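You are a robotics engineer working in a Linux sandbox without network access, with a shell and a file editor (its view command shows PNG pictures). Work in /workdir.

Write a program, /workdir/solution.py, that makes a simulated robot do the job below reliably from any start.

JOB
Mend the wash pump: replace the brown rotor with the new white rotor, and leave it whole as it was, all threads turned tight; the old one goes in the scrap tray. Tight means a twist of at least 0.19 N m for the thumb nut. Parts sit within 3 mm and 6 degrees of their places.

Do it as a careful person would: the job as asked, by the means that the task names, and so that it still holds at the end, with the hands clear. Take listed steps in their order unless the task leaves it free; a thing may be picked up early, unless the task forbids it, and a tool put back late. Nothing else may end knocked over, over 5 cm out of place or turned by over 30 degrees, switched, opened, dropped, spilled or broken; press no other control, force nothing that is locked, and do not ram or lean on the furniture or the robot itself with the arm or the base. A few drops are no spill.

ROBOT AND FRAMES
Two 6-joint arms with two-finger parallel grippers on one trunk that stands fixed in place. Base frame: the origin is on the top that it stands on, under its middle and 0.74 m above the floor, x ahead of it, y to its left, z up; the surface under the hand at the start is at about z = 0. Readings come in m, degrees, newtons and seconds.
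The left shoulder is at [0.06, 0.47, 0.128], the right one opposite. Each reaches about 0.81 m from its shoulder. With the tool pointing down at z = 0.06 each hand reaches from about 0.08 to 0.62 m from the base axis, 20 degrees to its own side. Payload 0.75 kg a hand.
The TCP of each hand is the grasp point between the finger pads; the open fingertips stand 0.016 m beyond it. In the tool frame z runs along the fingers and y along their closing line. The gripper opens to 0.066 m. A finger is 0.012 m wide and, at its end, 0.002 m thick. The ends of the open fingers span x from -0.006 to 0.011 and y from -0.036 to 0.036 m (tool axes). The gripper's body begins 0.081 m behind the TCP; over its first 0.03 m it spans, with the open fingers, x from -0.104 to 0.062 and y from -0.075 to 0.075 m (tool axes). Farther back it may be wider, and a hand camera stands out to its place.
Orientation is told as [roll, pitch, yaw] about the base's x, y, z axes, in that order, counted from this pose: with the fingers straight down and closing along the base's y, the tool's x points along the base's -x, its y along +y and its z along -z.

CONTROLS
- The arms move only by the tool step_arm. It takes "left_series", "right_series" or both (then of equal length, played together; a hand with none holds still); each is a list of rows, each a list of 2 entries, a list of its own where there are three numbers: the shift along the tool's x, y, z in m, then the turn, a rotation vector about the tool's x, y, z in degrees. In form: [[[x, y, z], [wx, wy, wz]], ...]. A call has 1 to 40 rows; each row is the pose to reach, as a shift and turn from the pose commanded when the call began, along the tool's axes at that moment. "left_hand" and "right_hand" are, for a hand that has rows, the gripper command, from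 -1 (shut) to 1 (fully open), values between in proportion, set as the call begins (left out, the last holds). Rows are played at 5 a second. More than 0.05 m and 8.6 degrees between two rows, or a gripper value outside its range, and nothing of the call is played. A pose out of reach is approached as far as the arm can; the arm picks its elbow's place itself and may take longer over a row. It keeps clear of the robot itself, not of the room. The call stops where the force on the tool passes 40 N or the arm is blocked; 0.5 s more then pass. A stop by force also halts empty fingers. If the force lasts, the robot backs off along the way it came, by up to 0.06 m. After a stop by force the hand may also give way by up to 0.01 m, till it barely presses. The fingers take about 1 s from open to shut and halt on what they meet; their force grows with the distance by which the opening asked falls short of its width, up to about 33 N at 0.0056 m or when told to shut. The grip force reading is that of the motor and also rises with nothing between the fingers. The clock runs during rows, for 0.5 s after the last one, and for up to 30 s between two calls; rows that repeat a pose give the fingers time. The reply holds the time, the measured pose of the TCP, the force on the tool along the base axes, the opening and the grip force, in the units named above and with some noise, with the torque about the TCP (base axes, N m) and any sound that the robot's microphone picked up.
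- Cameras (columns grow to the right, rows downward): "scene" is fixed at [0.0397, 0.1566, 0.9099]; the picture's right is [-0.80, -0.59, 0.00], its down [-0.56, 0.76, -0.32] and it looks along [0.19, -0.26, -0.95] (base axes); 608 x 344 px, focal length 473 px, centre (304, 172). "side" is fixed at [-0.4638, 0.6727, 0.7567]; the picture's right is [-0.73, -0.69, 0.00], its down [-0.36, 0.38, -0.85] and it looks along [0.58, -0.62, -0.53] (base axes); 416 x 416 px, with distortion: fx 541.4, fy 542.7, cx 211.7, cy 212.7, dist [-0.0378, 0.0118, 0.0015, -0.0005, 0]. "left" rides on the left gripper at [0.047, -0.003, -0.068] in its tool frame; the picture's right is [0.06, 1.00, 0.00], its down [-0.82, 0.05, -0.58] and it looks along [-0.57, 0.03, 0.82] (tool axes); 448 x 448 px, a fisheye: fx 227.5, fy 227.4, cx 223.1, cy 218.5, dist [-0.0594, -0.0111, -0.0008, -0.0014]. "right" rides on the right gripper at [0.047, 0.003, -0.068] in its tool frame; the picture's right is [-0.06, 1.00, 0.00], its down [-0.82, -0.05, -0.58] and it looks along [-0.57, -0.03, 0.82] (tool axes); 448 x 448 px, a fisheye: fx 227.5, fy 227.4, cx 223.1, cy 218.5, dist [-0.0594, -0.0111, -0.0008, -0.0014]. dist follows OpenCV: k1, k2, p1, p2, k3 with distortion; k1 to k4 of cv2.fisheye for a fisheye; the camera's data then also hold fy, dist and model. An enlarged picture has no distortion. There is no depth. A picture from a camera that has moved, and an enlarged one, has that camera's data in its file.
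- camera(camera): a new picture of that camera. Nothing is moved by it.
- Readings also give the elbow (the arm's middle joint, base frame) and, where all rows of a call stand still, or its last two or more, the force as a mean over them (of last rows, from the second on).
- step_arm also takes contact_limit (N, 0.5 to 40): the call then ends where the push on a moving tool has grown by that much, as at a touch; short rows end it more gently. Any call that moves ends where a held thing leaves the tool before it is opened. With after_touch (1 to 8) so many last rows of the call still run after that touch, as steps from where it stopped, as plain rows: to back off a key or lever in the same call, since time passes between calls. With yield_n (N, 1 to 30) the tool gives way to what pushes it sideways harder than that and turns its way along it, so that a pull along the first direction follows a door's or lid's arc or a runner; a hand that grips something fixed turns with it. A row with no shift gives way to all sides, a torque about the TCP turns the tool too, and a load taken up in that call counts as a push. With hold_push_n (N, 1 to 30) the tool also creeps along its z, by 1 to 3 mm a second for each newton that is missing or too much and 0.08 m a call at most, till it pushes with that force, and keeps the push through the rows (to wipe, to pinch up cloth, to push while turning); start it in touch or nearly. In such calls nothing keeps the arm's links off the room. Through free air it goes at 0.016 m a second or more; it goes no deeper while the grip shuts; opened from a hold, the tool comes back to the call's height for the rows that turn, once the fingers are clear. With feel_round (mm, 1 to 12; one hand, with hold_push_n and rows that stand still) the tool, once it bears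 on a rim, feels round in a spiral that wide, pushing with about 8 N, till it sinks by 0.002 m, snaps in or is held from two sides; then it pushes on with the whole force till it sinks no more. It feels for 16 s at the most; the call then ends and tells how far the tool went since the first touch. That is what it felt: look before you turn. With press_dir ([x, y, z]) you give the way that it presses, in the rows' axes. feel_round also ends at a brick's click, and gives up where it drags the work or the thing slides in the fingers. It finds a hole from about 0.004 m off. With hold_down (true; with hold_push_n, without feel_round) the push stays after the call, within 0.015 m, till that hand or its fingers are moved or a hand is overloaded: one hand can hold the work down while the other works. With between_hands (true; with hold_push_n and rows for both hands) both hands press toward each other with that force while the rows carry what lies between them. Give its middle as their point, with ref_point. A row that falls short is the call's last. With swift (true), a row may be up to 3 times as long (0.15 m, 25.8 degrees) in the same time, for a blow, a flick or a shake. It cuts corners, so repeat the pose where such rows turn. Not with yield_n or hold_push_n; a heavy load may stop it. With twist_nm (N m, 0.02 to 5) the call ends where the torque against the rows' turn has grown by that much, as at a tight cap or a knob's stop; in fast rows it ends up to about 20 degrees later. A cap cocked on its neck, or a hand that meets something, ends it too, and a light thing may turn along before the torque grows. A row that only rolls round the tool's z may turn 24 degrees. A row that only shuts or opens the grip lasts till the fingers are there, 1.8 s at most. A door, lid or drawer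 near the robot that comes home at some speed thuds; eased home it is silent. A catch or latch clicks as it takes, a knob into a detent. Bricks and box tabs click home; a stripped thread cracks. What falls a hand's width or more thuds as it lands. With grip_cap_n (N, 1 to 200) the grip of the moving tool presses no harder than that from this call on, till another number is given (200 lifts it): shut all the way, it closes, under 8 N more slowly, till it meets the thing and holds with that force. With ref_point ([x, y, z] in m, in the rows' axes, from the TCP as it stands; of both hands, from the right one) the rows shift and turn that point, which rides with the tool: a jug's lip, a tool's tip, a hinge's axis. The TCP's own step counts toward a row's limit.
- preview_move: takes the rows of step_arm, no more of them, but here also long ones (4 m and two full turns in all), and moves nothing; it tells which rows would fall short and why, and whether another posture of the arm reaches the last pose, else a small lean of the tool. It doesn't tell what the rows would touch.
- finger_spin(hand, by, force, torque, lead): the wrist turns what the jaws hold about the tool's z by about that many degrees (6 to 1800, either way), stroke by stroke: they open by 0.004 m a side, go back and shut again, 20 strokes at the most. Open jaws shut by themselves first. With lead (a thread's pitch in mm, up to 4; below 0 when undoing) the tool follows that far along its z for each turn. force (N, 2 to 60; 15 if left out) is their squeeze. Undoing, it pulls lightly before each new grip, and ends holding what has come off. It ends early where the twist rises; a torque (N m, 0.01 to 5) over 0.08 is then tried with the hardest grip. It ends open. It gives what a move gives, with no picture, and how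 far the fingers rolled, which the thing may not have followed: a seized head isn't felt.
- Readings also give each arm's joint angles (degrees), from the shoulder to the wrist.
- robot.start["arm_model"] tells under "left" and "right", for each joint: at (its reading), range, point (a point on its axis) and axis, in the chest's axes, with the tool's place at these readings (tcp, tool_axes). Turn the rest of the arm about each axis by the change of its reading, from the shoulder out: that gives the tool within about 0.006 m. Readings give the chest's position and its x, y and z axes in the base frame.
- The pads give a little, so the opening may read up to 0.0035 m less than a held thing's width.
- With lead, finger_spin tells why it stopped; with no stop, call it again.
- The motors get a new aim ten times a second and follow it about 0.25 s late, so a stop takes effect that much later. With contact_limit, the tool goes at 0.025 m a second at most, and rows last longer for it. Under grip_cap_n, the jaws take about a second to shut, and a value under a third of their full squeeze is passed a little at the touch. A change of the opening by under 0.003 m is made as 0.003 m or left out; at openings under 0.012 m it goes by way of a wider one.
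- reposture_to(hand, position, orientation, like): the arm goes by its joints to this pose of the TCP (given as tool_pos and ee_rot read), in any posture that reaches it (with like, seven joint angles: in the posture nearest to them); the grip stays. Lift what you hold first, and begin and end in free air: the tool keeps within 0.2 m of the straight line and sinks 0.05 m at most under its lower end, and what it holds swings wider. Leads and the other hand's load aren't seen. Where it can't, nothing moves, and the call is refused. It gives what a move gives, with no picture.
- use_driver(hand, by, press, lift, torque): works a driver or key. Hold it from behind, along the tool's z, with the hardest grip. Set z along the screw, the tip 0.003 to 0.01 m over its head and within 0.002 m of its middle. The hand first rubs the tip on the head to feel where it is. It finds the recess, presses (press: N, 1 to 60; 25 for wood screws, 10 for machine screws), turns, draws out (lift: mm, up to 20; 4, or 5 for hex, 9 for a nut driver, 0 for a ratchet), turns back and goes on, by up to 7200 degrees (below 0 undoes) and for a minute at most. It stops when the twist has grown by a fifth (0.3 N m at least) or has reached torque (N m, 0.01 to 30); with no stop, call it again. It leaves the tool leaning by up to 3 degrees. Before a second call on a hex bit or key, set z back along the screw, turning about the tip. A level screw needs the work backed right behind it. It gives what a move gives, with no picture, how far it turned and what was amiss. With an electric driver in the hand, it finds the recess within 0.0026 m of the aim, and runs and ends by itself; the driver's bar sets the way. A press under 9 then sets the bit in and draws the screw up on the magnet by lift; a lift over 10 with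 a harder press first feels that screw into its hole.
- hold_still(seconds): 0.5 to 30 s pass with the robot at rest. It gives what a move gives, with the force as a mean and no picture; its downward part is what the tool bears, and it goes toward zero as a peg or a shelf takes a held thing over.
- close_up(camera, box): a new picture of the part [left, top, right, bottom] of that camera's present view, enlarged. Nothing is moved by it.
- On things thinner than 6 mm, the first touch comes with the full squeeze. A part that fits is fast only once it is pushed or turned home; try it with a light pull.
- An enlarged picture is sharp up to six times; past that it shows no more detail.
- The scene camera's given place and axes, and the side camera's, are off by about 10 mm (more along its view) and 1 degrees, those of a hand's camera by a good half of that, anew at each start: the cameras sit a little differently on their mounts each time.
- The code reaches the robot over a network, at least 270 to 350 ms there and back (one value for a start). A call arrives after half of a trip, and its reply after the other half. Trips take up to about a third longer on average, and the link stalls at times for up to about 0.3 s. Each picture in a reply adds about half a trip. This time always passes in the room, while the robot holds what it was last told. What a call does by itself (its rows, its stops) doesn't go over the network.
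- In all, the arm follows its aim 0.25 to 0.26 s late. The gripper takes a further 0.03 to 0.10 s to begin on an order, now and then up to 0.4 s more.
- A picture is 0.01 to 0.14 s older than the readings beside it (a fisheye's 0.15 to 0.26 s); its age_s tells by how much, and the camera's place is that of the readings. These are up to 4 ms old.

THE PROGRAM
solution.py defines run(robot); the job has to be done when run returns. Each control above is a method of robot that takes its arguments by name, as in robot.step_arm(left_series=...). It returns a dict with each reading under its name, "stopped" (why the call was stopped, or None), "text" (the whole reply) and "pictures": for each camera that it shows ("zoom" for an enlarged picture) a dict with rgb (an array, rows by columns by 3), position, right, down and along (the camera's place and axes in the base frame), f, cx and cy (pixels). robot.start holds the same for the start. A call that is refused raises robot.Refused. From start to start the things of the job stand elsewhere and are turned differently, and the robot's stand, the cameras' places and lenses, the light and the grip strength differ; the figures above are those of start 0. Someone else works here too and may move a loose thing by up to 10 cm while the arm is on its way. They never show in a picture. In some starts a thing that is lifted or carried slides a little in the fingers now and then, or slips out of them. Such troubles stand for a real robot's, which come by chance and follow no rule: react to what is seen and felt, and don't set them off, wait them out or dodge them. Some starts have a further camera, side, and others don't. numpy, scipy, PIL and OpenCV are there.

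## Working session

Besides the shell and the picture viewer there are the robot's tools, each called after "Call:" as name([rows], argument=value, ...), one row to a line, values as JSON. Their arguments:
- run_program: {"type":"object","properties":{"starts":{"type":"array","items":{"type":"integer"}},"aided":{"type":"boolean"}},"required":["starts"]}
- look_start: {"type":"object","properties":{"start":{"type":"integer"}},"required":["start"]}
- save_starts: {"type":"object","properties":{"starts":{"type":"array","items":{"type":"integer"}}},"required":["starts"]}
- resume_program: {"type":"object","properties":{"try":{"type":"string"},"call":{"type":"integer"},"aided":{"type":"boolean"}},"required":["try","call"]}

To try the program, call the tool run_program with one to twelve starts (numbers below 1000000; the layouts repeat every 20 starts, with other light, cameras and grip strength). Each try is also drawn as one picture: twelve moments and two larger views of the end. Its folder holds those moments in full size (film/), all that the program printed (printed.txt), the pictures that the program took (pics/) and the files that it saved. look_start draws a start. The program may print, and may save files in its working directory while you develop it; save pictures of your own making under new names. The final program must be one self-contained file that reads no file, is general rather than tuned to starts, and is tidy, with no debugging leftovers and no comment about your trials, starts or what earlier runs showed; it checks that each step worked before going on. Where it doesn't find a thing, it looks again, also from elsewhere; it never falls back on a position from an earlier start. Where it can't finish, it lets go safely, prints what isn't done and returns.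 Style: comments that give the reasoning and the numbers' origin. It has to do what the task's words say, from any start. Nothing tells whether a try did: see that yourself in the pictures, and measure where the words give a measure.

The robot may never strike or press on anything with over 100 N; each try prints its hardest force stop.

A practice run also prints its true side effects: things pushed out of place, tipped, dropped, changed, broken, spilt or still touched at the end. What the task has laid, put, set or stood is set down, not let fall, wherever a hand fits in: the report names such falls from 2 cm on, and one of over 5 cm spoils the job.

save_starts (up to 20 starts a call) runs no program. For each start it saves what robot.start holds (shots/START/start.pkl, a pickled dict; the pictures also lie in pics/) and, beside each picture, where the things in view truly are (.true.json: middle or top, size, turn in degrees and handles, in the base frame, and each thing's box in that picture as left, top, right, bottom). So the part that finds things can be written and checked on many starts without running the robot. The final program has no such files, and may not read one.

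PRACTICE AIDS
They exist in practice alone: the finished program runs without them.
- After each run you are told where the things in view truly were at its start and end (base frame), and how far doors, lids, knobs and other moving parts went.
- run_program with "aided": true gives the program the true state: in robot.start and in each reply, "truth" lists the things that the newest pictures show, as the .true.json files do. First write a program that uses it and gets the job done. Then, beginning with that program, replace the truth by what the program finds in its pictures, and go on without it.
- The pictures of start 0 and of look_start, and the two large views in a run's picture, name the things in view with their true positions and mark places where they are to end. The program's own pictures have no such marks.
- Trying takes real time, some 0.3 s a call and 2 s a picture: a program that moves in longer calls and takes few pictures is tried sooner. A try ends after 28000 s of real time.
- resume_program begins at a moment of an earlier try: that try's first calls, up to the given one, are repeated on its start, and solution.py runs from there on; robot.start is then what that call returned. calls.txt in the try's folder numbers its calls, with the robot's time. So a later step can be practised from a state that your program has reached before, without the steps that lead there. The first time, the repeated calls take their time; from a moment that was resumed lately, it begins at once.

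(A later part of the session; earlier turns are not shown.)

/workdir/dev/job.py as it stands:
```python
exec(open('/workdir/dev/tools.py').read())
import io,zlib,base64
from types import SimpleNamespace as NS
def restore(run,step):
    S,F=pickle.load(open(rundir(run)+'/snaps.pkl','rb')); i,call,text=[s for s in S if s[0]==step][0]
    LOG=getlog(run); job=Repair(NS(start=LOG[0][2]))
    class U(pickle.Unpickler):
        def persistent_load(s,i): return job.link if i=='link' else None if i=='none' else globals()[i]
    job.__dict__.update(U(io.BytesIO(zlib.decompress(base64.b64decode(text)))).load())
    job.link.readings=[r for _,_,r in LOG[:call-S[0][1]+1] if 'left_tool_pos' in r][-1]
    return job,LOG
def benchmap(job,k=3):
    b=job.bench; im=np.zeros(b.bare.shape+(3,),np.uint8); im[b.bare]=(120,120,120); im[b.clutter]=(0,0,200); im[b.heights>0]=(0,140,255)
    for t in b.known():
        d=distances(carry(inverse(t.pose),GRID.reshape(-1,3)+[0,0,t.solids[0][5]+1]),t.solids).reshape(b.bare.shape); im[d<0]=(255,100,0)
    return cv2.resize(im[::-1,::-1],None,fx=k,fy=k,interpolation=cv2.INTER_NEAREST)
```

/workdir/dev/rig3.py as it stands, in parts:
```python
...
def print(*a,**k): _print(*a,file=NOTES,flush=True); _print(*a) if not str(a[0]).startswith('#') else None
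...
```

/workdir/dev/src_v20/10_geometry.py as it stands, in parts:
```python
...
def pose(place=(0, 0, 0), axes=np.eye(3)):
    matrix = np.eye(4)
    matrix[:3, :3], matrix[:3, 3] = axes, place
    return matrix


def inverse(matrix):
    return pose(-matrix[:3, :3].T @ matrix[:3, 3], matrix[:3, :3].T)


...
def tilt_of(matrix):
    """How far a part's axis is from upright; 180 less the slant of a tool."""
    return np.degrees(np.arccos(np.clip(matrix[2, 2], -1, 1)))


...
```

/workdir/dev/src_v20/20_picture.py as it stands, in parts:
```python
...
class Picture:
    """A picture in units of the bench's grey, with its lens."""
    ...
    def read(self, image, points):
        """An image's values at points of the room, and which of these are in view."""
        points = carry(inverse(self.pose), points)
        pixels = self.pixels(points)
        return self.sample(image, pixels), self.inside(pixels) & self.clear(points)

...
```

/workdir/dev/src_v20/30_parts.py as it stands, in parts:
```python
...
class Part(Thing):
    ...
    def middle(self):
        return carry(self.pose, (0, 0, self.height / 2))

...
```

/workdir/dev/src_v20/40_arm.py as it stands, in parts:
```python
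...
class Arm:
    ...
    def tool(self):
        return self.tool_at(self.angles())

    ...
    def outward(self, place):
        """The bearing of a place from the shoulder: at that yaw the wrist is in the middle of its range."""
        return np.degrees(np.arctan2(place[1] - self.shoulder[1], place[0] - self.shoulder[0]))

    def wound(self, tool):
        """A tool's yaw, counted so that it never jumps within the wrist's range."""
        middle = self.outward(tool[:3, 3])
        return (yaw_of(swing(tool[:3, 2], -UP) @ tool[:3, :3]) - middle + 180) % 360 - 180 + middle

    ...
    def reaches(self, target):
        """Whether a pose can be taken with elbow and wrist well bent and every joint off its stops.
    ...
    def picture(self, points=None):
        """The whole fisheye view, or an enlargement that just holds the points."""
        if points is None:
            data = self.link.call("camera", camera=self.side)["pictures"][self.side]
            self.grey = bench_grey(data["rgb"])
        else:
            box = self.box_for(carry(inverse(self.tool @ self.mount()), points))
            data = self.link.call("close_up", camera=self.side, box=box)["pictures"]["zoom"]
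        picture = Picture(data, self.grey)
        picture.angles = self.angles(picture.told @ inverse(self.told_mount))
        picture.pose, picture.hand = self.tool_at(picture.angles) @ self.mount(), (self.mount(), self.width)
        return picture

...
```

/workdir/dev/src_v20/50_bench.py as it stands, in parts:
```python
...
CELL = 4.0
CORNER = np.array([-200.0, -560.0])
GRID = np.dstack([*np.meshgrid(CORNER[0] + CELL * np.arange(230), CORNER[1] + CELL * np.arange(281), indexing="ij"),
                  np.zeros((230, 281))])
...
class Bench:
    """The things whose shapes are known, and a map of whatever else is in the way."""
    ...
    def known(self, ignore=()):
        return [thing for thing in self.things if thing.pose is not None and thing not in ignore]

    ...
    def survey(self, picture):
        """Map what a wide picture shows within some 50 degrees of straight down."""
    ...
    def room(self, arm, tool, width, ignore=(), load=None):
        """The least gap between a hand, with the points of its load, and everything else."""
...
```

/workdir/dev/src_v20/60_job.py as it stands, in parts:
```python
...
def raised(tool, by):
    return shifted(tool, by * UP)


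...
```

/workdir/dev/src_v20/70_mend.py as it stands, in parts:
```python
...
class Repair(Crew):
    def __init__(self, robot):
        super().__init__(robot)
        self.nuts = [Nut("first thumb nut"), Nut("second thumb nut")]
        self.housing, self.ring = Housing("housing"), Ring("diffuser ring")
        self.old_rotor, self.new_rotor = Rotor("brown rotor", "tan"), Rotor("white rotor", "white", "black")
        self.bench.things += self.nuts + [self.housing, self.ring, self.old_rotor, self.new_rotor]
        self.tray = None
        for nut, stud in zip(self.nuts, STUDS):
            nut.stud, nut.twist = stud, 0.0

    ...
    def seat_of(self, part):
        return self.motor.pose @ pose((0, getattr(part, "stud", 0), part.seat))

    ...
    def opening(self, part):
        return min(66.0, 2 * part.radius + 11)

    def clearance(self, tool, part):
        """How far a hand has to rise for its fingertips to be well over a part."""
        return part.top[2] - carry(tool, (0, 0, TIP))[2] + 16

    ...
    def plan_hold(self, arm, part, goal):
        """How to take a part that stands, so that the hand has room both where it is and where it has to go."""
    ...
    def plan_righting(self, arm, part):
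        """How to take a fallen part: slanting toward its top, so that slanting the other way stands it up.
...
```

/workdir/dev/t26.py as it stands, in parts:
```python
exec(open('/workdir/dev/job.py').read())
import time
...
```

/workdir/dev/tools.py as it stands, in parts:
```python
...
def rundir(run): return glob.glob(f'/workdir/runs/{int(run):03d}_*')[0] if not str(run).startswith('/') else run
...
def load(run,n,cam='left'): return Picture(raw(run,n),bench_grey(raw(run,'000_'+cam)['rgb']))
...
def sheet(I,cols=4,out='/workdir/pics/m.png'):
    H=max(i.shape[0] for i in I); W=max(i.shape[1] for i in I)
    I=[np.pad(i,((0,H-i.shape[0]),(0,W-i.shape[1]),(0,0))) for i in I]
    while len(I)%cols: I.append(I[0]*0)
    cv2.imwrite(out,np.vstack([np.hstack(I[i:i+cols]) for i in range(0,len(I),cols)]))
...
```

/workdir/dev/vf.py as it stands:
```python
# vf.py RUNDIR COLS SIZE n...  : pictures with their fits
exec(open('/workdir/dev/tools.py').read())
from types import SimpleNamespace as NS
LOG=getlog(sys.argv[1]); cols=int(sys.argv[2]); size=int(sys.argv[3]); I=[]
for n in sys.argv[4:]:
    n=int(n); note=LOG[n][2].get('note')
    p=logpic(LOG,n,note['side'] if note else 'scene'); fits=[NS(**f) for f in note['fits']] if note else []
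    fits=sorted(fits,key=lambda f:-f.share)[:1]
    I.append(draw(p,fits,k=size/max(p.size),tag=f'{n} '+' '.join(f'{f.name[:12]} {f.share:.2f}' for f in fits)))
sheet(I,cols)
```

View /workdir/pics/m.png

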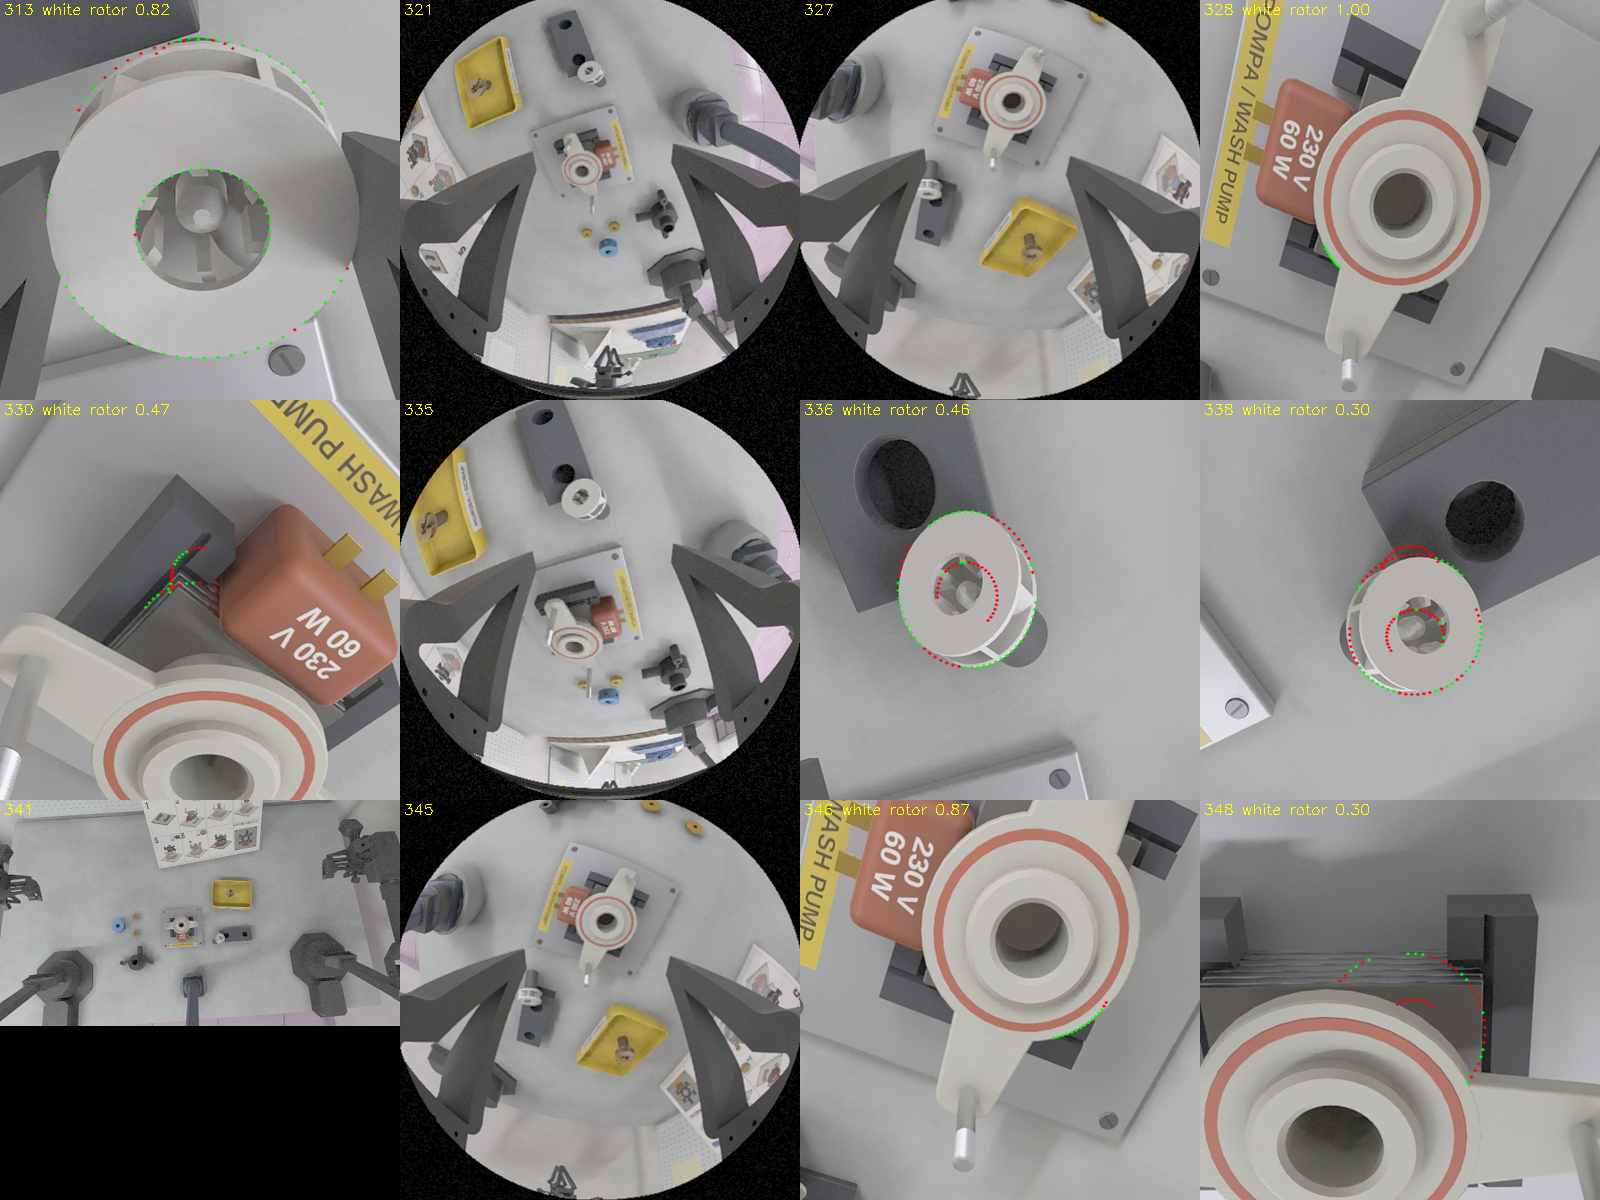

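```bash
cd /workdir && cat > dev/t27.py <<'E'
exec(open('/workdir/dev/job.py').read())
def replay(run,step,upto):
    """state at a step, with the surveys and part fits of the log applied up to a call"""
    job,LOG=restore(run,step)
    S,_=pickle.load(open(rundir(run)+'/snaps.pkl','rb')); first=[s for s in S if s[0]==step][0][1]
    things={t.name:t for t in job.bench.things}
    for n in range(first+1,upto+1):
        name,k,r=LOG[n]; note=r.get('note')
        if 'left_tool_pos' in r: job.link.readings=r
        if note and name=='camera': last=n
        if note:
            F=[f for f in note['fits'] if f['name']!='plate']
            if F:
                f=max(F,key=lambda f:f['share']*len(f['rows']))
                if f['share']>0.5: things[f['name']].pose=f['pose']
            if name=='camera' and LOG[n+1][0]!='close_up':
                p=Picture(list(r['pictures'].values())[0],note['grey']); p.pose=note['camera']; p.hand=(note['mount'],note['width']); job.bench.survey(p)
    return job,LOG
def rooms(job,arm,tool,width=None,load=None):
    b=job.bench; w=width or arm.width
    o={t.name:Bench.room(NS(heights=0*b.heights-999,known=lambda ig:[t]),arm,tool,w,(),load) for t in b.known([arm.held])}
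    o['map']=Bench.room(NS(heights=b.heights,known=lambda ig:[]),arm,tool,w,(),load)
    return {k:round(v,1) for k,v in o.items() if v<30}
def note(*a): pass
E
cat > dev/t28.py <<'E'
exec(open('/workdir/dev/t27.py').read())
for n in (339,368,375,382,391):
    job,LOG=replay('/workdir/runs/020_start56',9,n); arm=job.right; part=job.new_rotor
    print(n,'tool',arm.tool[:3,3],round(arm.wound(arm.tool)),round(tilt_of(arm.tool)),'outward',round(arm.outward(arm.tool[:3,3])),rooms(job,arm,arm.tool),'mast',job.mast.pose[:3,3],part.middle)
    if n<391:
        t=job.plan_hold(arm,part,job.seat_of(part)); over=raised(t,job.clearance(t,part))
        print('   hold',t[:3,3],round(arm.wound(t)),round(tilt_of(t)),rooms(job,arm,t,45),rooms(job,arm,over,45))
    else: t=arm.tool
    for h in (30,60,100,150,200): print('     ',h,rooms(job,arm,raised(t,h),45),arm.reaches(raised(t,h)))
cv2.imwrite('pics/m.png',benchmap(job))
E
OMP_NUM_THREADS=1 python dev/t28.py; python dev/vf.py /workdir/runs/020_start56 3 450 $(awk '$1>=336 && $1<=395 && ($4=="camera")' runs/020_start56/calls.txt | cut -d' ' -f1)
```

```text
339 tool [ -81.06 -135.45  132.58] 176 179 outward 116 {'mast': np.float64(20.6)} mast [ -6.82 -12.14  -0.39] [ -76.16 -137.74   20.33]
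   hold [ -76.16 -137.74   49.33] 146 180 {'mast': np.float64(17.1), 'white rotor': np.float64(5.4)} {'mast': np.float64(6.8), 'white rotor': np.float64(17.0)}
      30 {'mast': np.float64(6.8), 'white rotor': np.float64(21.6)} True
      60 {'mast': np.float64(6.8)} True
      100 {'mast': np.float64(-3.6)} True
      150 {'mast': np.float64(-9.2)} True
      200 {'mast': np.float64(-9.2)} True
368 tool [ -83.22 -136.48  133.94] 176 179 outward 117 {'mast': np.float64(20.4)} mast [ -6.82 -12.14  -0.39] [ -75.06 -137.73   20.8 ]
   hold [ -75.06 -137.73   49.8 ] 146 180 {'mast': np.float64(16.1), 'white rotor': np.float64(5.4)} {'mast': np.float64(5.8), 'white rotor': np.float64(17.0)}
      30 {'mast': np.float64(5.8), 'white rotor': np.float64(21.6)} True
      60 {'mast': np.float64(5.8)} True
      100 {'mast': np.float64(-4.1)} True
      150 {'mast': np.float64(-10.6)} True
      200 {'mast': np.float64(-10.6)} True
375 tool [ -85.74 -136.63  136.91] 176 179 outward 117 {'mast': np.float64(21.8)} mast [ -6.82 -12.14  -0.39] [ -75.08 -137.82   20.65]
   hold [ -75.08 -137.82   49.65] 146 180 {'mast': np.float64(16.3), 'white rotor': np.float64(5.4)} {'mast': np.float64(5.9), 'white rotor': np.float64(17.0)}
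      30 {'mast': np.float64(5.9), 'white rotor': np.float64(21.6)} True
      60 {'mast': np.float64(5.9)} True
      100 {'mast': np.float64(-4.0)} True
      150 {'mast': np.float64(-10.6)} True
      200 {'mast': np.float64(-10.6)} True
382 tool [ -85.33 -135.6   137.11] 177 179 outward 117 {'mast': np.float64(20.5)} mast [ -6.82 -12.14  -0.39] [ -75.08 -137.96   20.66]
   hold [ -75.08 -137.96   49.66] 146 180 {'mast': np.float64(16.4), 'white rotor': np.float64(5.4)} {'mast': np.float64(6.0), 'white rotor': np.float64(17.0)}
      30 {'mast': np.float64(6.0), 'white rotor': np.float64(21.6)} True
      60 {'mast': np.float64(6.0)} True
      100 {'mast': np.float64(-3.9)} True
      150 {'mast': np.float64(-10.5)} True
      200 {'mast': np.float64(-10.5)} True
391 tool [ -74.47 -138.46   72.89] 146 180 outward 116 {'mast': np.float64(5.4), 'white rotor': np.float64(-2.6)} mast [ -6.82 -12.14  -0.39] [ -72.28 -138.11   44.18]
      30 {'mast': np.float64(5.4), 'white rotor': np.float64(21.1)} True
      60 {'mast': np.float64(-4.6)} True
      100 {'mast': np.float64(-4.6)} True
      150 {'mast': np.float64(-10.8)} True
      200 {'mast': np.float64(-25.4)} True
```

View /workdir/pics/m.png

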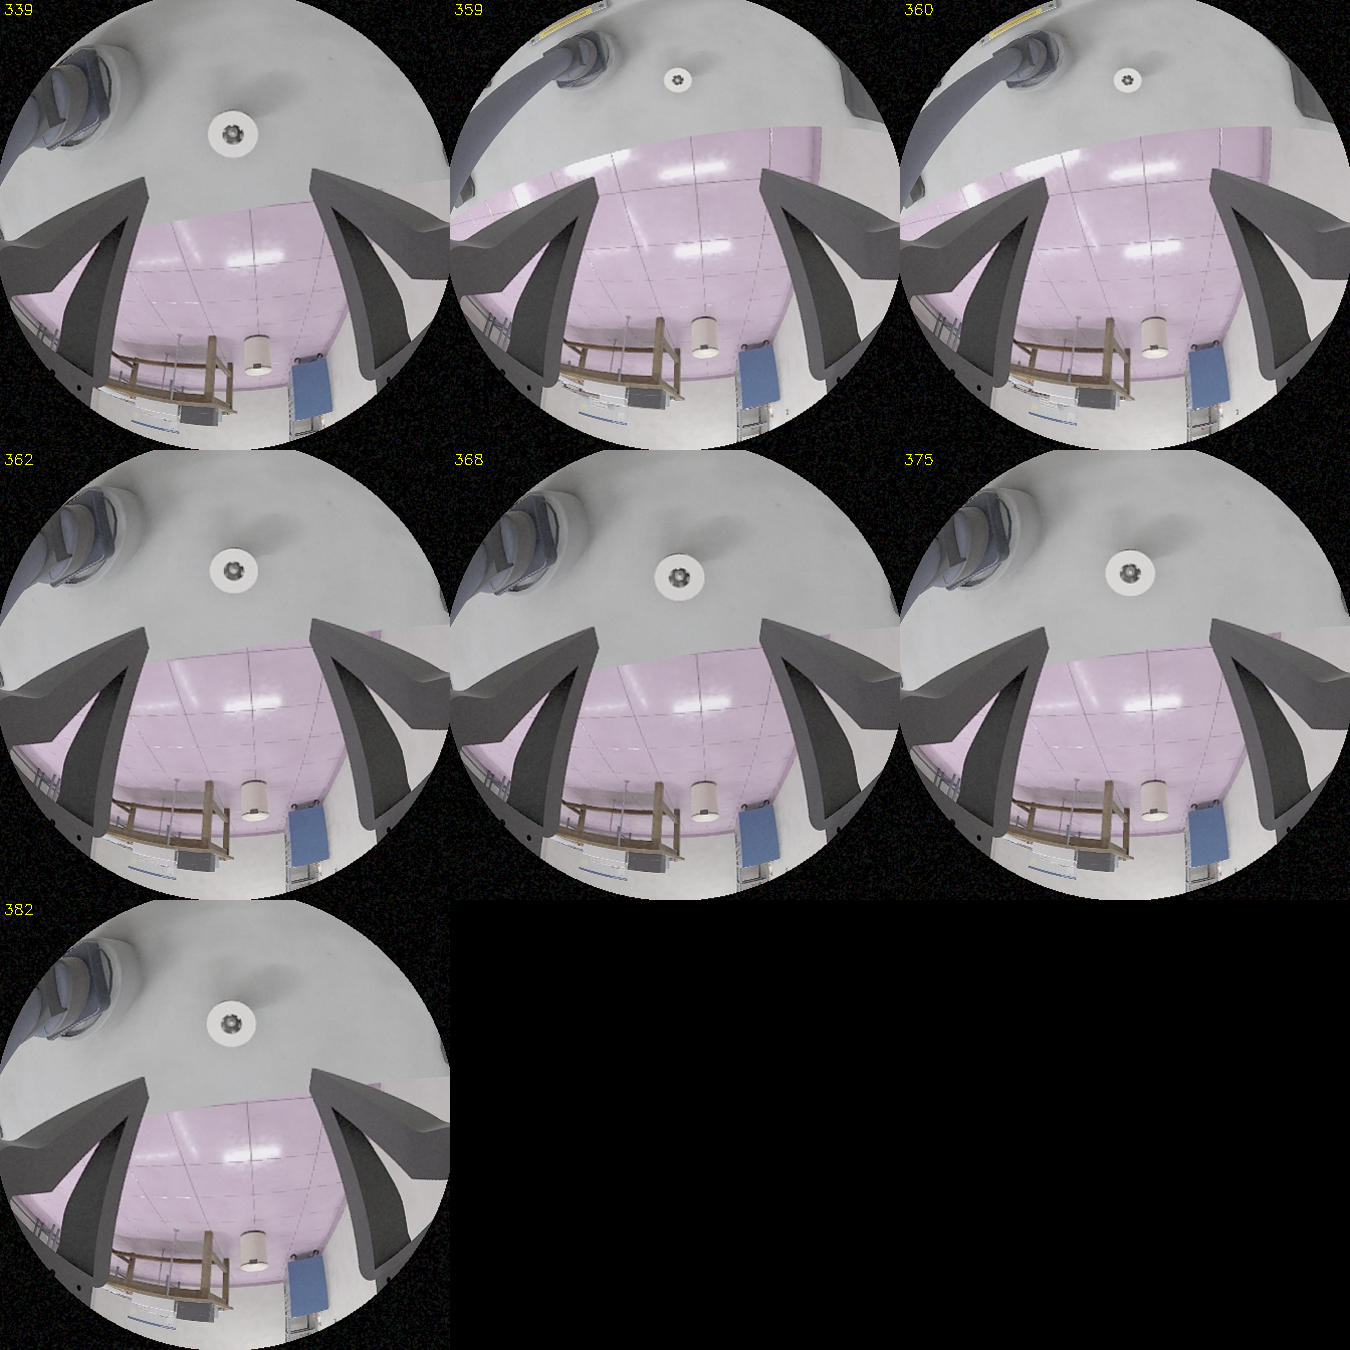

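```bash
cd /workdir && for s in 40 51; do echo "=== $s"; grep -v "stroke\|twist" runs/020_start$s/notes.txt | cut -c1-200 | sed -n '/STEP 6/,$p' | head -70; done
```

```text
=== 40
#159 t=444 STEP 6 take off the housing
#173 t=481 lift left housing
#181 INJECT housing carry [157.41  83.02 191.07] 0.0
injected slip housingcarry; trying again
#181 t=498 back_off left
#182 t=500 search housing
#186 t=507 identify left housing 
#191 identify housing [169.84  33.25   7.82] | t1 y-41 z-12 0.54/0.38 c0.60/0.27 -186 | t0 y-143 z4 0.57/0.27 c0.43/0.27 -208 | t117 y-123 z60 0.41/0.41 c0.33/0.18 -196
#191 t=538 identify left housing 
#197 identify housing [193.07 235.02  34.39] | t136 y-136 z49 0.90/0.85 c1.00/1.00 341 | t44 y44 z26 0.81/0.59 c0.98/0.88 169 | t145 y-137 z65 0.40/0.30 c0.80/0.58 -206
#200 t=565 plan_righting left housing
the fingers have not closed on the housing; trying again
#209 t=611 back_off left
#214 t=623 search housing
#217 t=627 identify left housing 
#222 identify housing [208.68 244.53  36.51] | t142 y-116 z52 0.94/0.96 c0.99/1.00 401 | t35 y62 z25 0.65/0.78 c0.94/0.89 177 | t16 y57 z19 0.43/0.33 c0.91/0.84 -152 | t122 y60 z55 0.43/0.38 c0.76/0.9
#225 t=655 plan_righting left housing
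#235 STOP step_arm stopped in row 8 (left hand): the force on the tool passed its limit at 40 N (the readings are from after the stop); the commanded pose is now the measured one
the left arm was stopped: stopped in row 8 (left hand): the force on the tool passed its limit at 40 N (the readings are from after the stop); the commanded pose is now the measured one; trying again
#235 t=700 back_off left
#240 t=711 search housing
#243 t=715 identify left housing 
#248 identify housing [211.72 245.7   37.01] | t151 y-129 z54 0.91/0.96 c0.99/1.00 363 | t151 y51 z54 0.92/0.86 c0.98/0.88 302 | t29 y51 z27 0.84/0.72 c0.97/0.87 233 | t23 y-128 z20 0.56/0.67 c1.00/0.
#251 t=739 plan_righting left housing
#264 t=800 lift left housing
#266 t=802 park left
#274 t=831 search housing
the left arm has no clear way; trying again
#275 t=834 back_off left
#276 t=853 search housing
#279 t=872 identify left housing 
#284 identify housing [ 39.92 133.32  20.16] | t0 y101 z0 0.89/0.81 c1.00/0.94 386 | t0 y-79 z0 0.84/0.74 c0.97/0.90 295 | t1 y-1 z1 0.44/0.38 c0.87/0.68 -173 | t1 y-178 z1 0.43/0.34 c0.82/0.57 -240
#287 t=895 STEP 7 take off the diffuser ring
#302 t=936 lift left diffuser ring
#305 t=940 park left
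#317 t=970 STEP 8 put the brown rotor in the scrap tray
#318 t=977 calibrate right
#339 t=1013 search brown rotor
#339 t=1013 identify right brown rotor  
#346 identify brown rotor [170.93  41.03  73.87] | t1 y-1 z36 0.67/0.71 c0.82/0.89 63
#360 t=1062 lift right brown rotor
#368 INJECT brown rotor carry [158.04 -16.13 146.56] 0.0
injected slip brown rotorcarry; trying again
#368 t=1079 back_off right
#369 t=1082 search brown rotor
#373 t=1088 identify right brown rotor 
#378 identify brown rotor [175.15 -88.24  15.14] | t77 y44 z6 0.85/0.79 c0.68/0.64 118 | t107 y-162 z23 0.53/0.24 c0.61/0.56 -173
#384 t=1113 plan_righting right brown rotor
there is no room to take the fallen brown rotor; trying again
#384 t=1113 back_off right
#390 t=1128 plan_righting right brown rotor
there is no room to take the fallen brown rotor; trying again
#390 t=1128 back_off right
#396 t=1144 plan_righting right brown rotor
Stopped, since there is no room to take the fallen brown rotor. Not done: put the brown rotor in the scrap tray, put in the white rotor, put in the diffuser ring, put in the housing, screw on the firs
#396 t=1144 back_off right
real 1609 cpu 193
=== 51
#152 t=393 STEP 6 take off the housing
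#165 t=424 lift left housing
#168 t=430 park left
#179 t=456 STEP 7 take off the diffuser ring
#193 t=490 lift left diffuser ring
#196 t=494 park left
#207 t=519 STEP 8 put the brown rotor in the scrap tray
#208 t=524 calibrate right
#242 t=602 lift right brown rotor
#248 INJECT brown rotor top [264.97  99.3  103.21] 0.0
injected slip brown rotortop; trying again
#248 t=615 back_off right
#250 t=620 search brown rotor
#250 t=620 identify right brown rotor  
#261 t=644 identify left brown rotor 
#264 t=650 identify left brown rotor 
#266 t=655 identify left brown rotor 
#271 t=667 identify left brown rotor 
#273 t=671 identify left brown rotor 
#277 t=681 identify right brown rotor 
#285 t=701 identify left brown rotor 
#287 t=706 identify left brown rotor 
#293 identify brown rotor [384.99  73.79  19.91] | t75 y-149 z10 0.49/0.75 c0.57/0.74 -3
#300 t=734 plan_righting left brown rotor
there is no room to take the fallen brown rotor; trying again
#300 t=734 back_off left
#308 t=756 plan_righting left brown rotor
there is no room to take the fallen brown rotor; trying again
#308 t=756 back_off left
#318 t=785 plan_righting left brown rotor
Stopped, since there is no room to take the fallen brown rotor. Not done: put the brown rotor in the scrap tray, put in the white rotor, put in the diffuser ring, put in the housing, screw on the firs
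#318 t=785 back_off left
real 1052 cpu 69
```

```bash
cd /workdir && cat > dev/t29.py <<'E'
exec(open('/workdir/dev/t27.py').read())
I=[]
for run,step,n,side,nm in (('40',8,384,'right','old_rotor'),('51',8,300,'left','old_rotor'),('40',6,200,'left','housing'),('40',6,225,'left','housing'),('40',6,251,'left','housing')):
    job,LOG=replay('/workdir/runs/020_start'+run,step,n); arm=getattr(job,side); part=getattr(job,nm)
    if not arm.learnt: arm.errors=restore('/workdir/runs/020_start'+run,step)[0].left.errors*0
    print(run,n,part.middle,round(tilt_of(part.pose)))
    old=job.choose
    def ch(*a,**k):
        t,r=old(*a,**k); print('  best',r, None if t is None else (t[:3,3],round(tilt_of(t)),round(180-tilt_of(inverse(t)@part.pose)),rooms(job,arm,t,job.opening(part)),'closing line',t[2,1].round(2))); return t,r
    job.choose=ch
    try: job.plan_righting(arm,part)
    except Trouble as e: print(e)
    im=benchmap(job,6); c=(np.array(GRID.shape[:2])-(part.middle[:2]-CORNER)/CELL)*6; r,c=c.astype(int); I.append(im[r-200:r+200,c-200:c+200])
sheet(I,3)
E
OMP_NUM_THREADS=1 python dev/t29.py
```

```text
40 384 [168.21 -75.79  12.7 ] 77
  best -6.79860253421943 (array([177.38, -92.35,  25.84]), 177, 80, {'motor': np.float64(-0.8), 'brown rotor': np.float64(6.0), 'map': np.float64(-6.8)}, 'closing line', np.float64(-0.0))
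there is no room to take the fallen brown rotor
51 300 [385.97  60.2   11.59] 77
  best -6.52529728055087 (array([387.28,  81.86,  29.64]), 139, 44, {'plate': np.float64(25.7), 'brown rotor': np.float64(2.8), 'white rotor': np.float64(-6.5), 'map': np.float64(2.5)}, 'closing line', np.float64(-0.49))
there is no room to take the fallen brown rotor
40 200 [188.   232.95  28.48] 135
  best -3.671300921806022 (array([172.96, 225.8 ,  25.11]), 157, 116, {'motor': np.float64(21.0), 'first thumb nut': np.float64(-3.7), 'housing': np.float64(-3.2), 'map': np.float64(6.5)}, 'closing line', np.float64(-0.18))
40 225 [209.96 239.71  30.48] 142
  best -3.242381115630856 (array([208.69, 223.8 ,  24.62]), 146, 116, {'plate': np.float64(3.0), 'motor': np.float64(0.1), 'first thumb nut': np.float64(3.3), 'second thumb nut': np.float64(12.6), 'housing': np.float64(-3.2), 'diffuser ring': np.float64(13.6), 'brown rotor': np.float64(20.4), 'map': np.float64(4.3)}, 'closing line', np.float64(0.31))
40 251 [210.42 241.89  30.4 ] 150
  best -2.630843380434751 (array([204.72, 231.21,  25.05]), 136, 108, {'motor': np.float64(-0.9), 'first thumb nut': np.float64(14.6), 'second thumb nut': np.float64(9.7), 'housing': np.float64(-2.6), 'diffuser ring': np.float64(7.7), 'brown rotor': np.float64(15.4), 'map': np.float64(3.7)}, 'closing line', np.float64(-0.13))
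```

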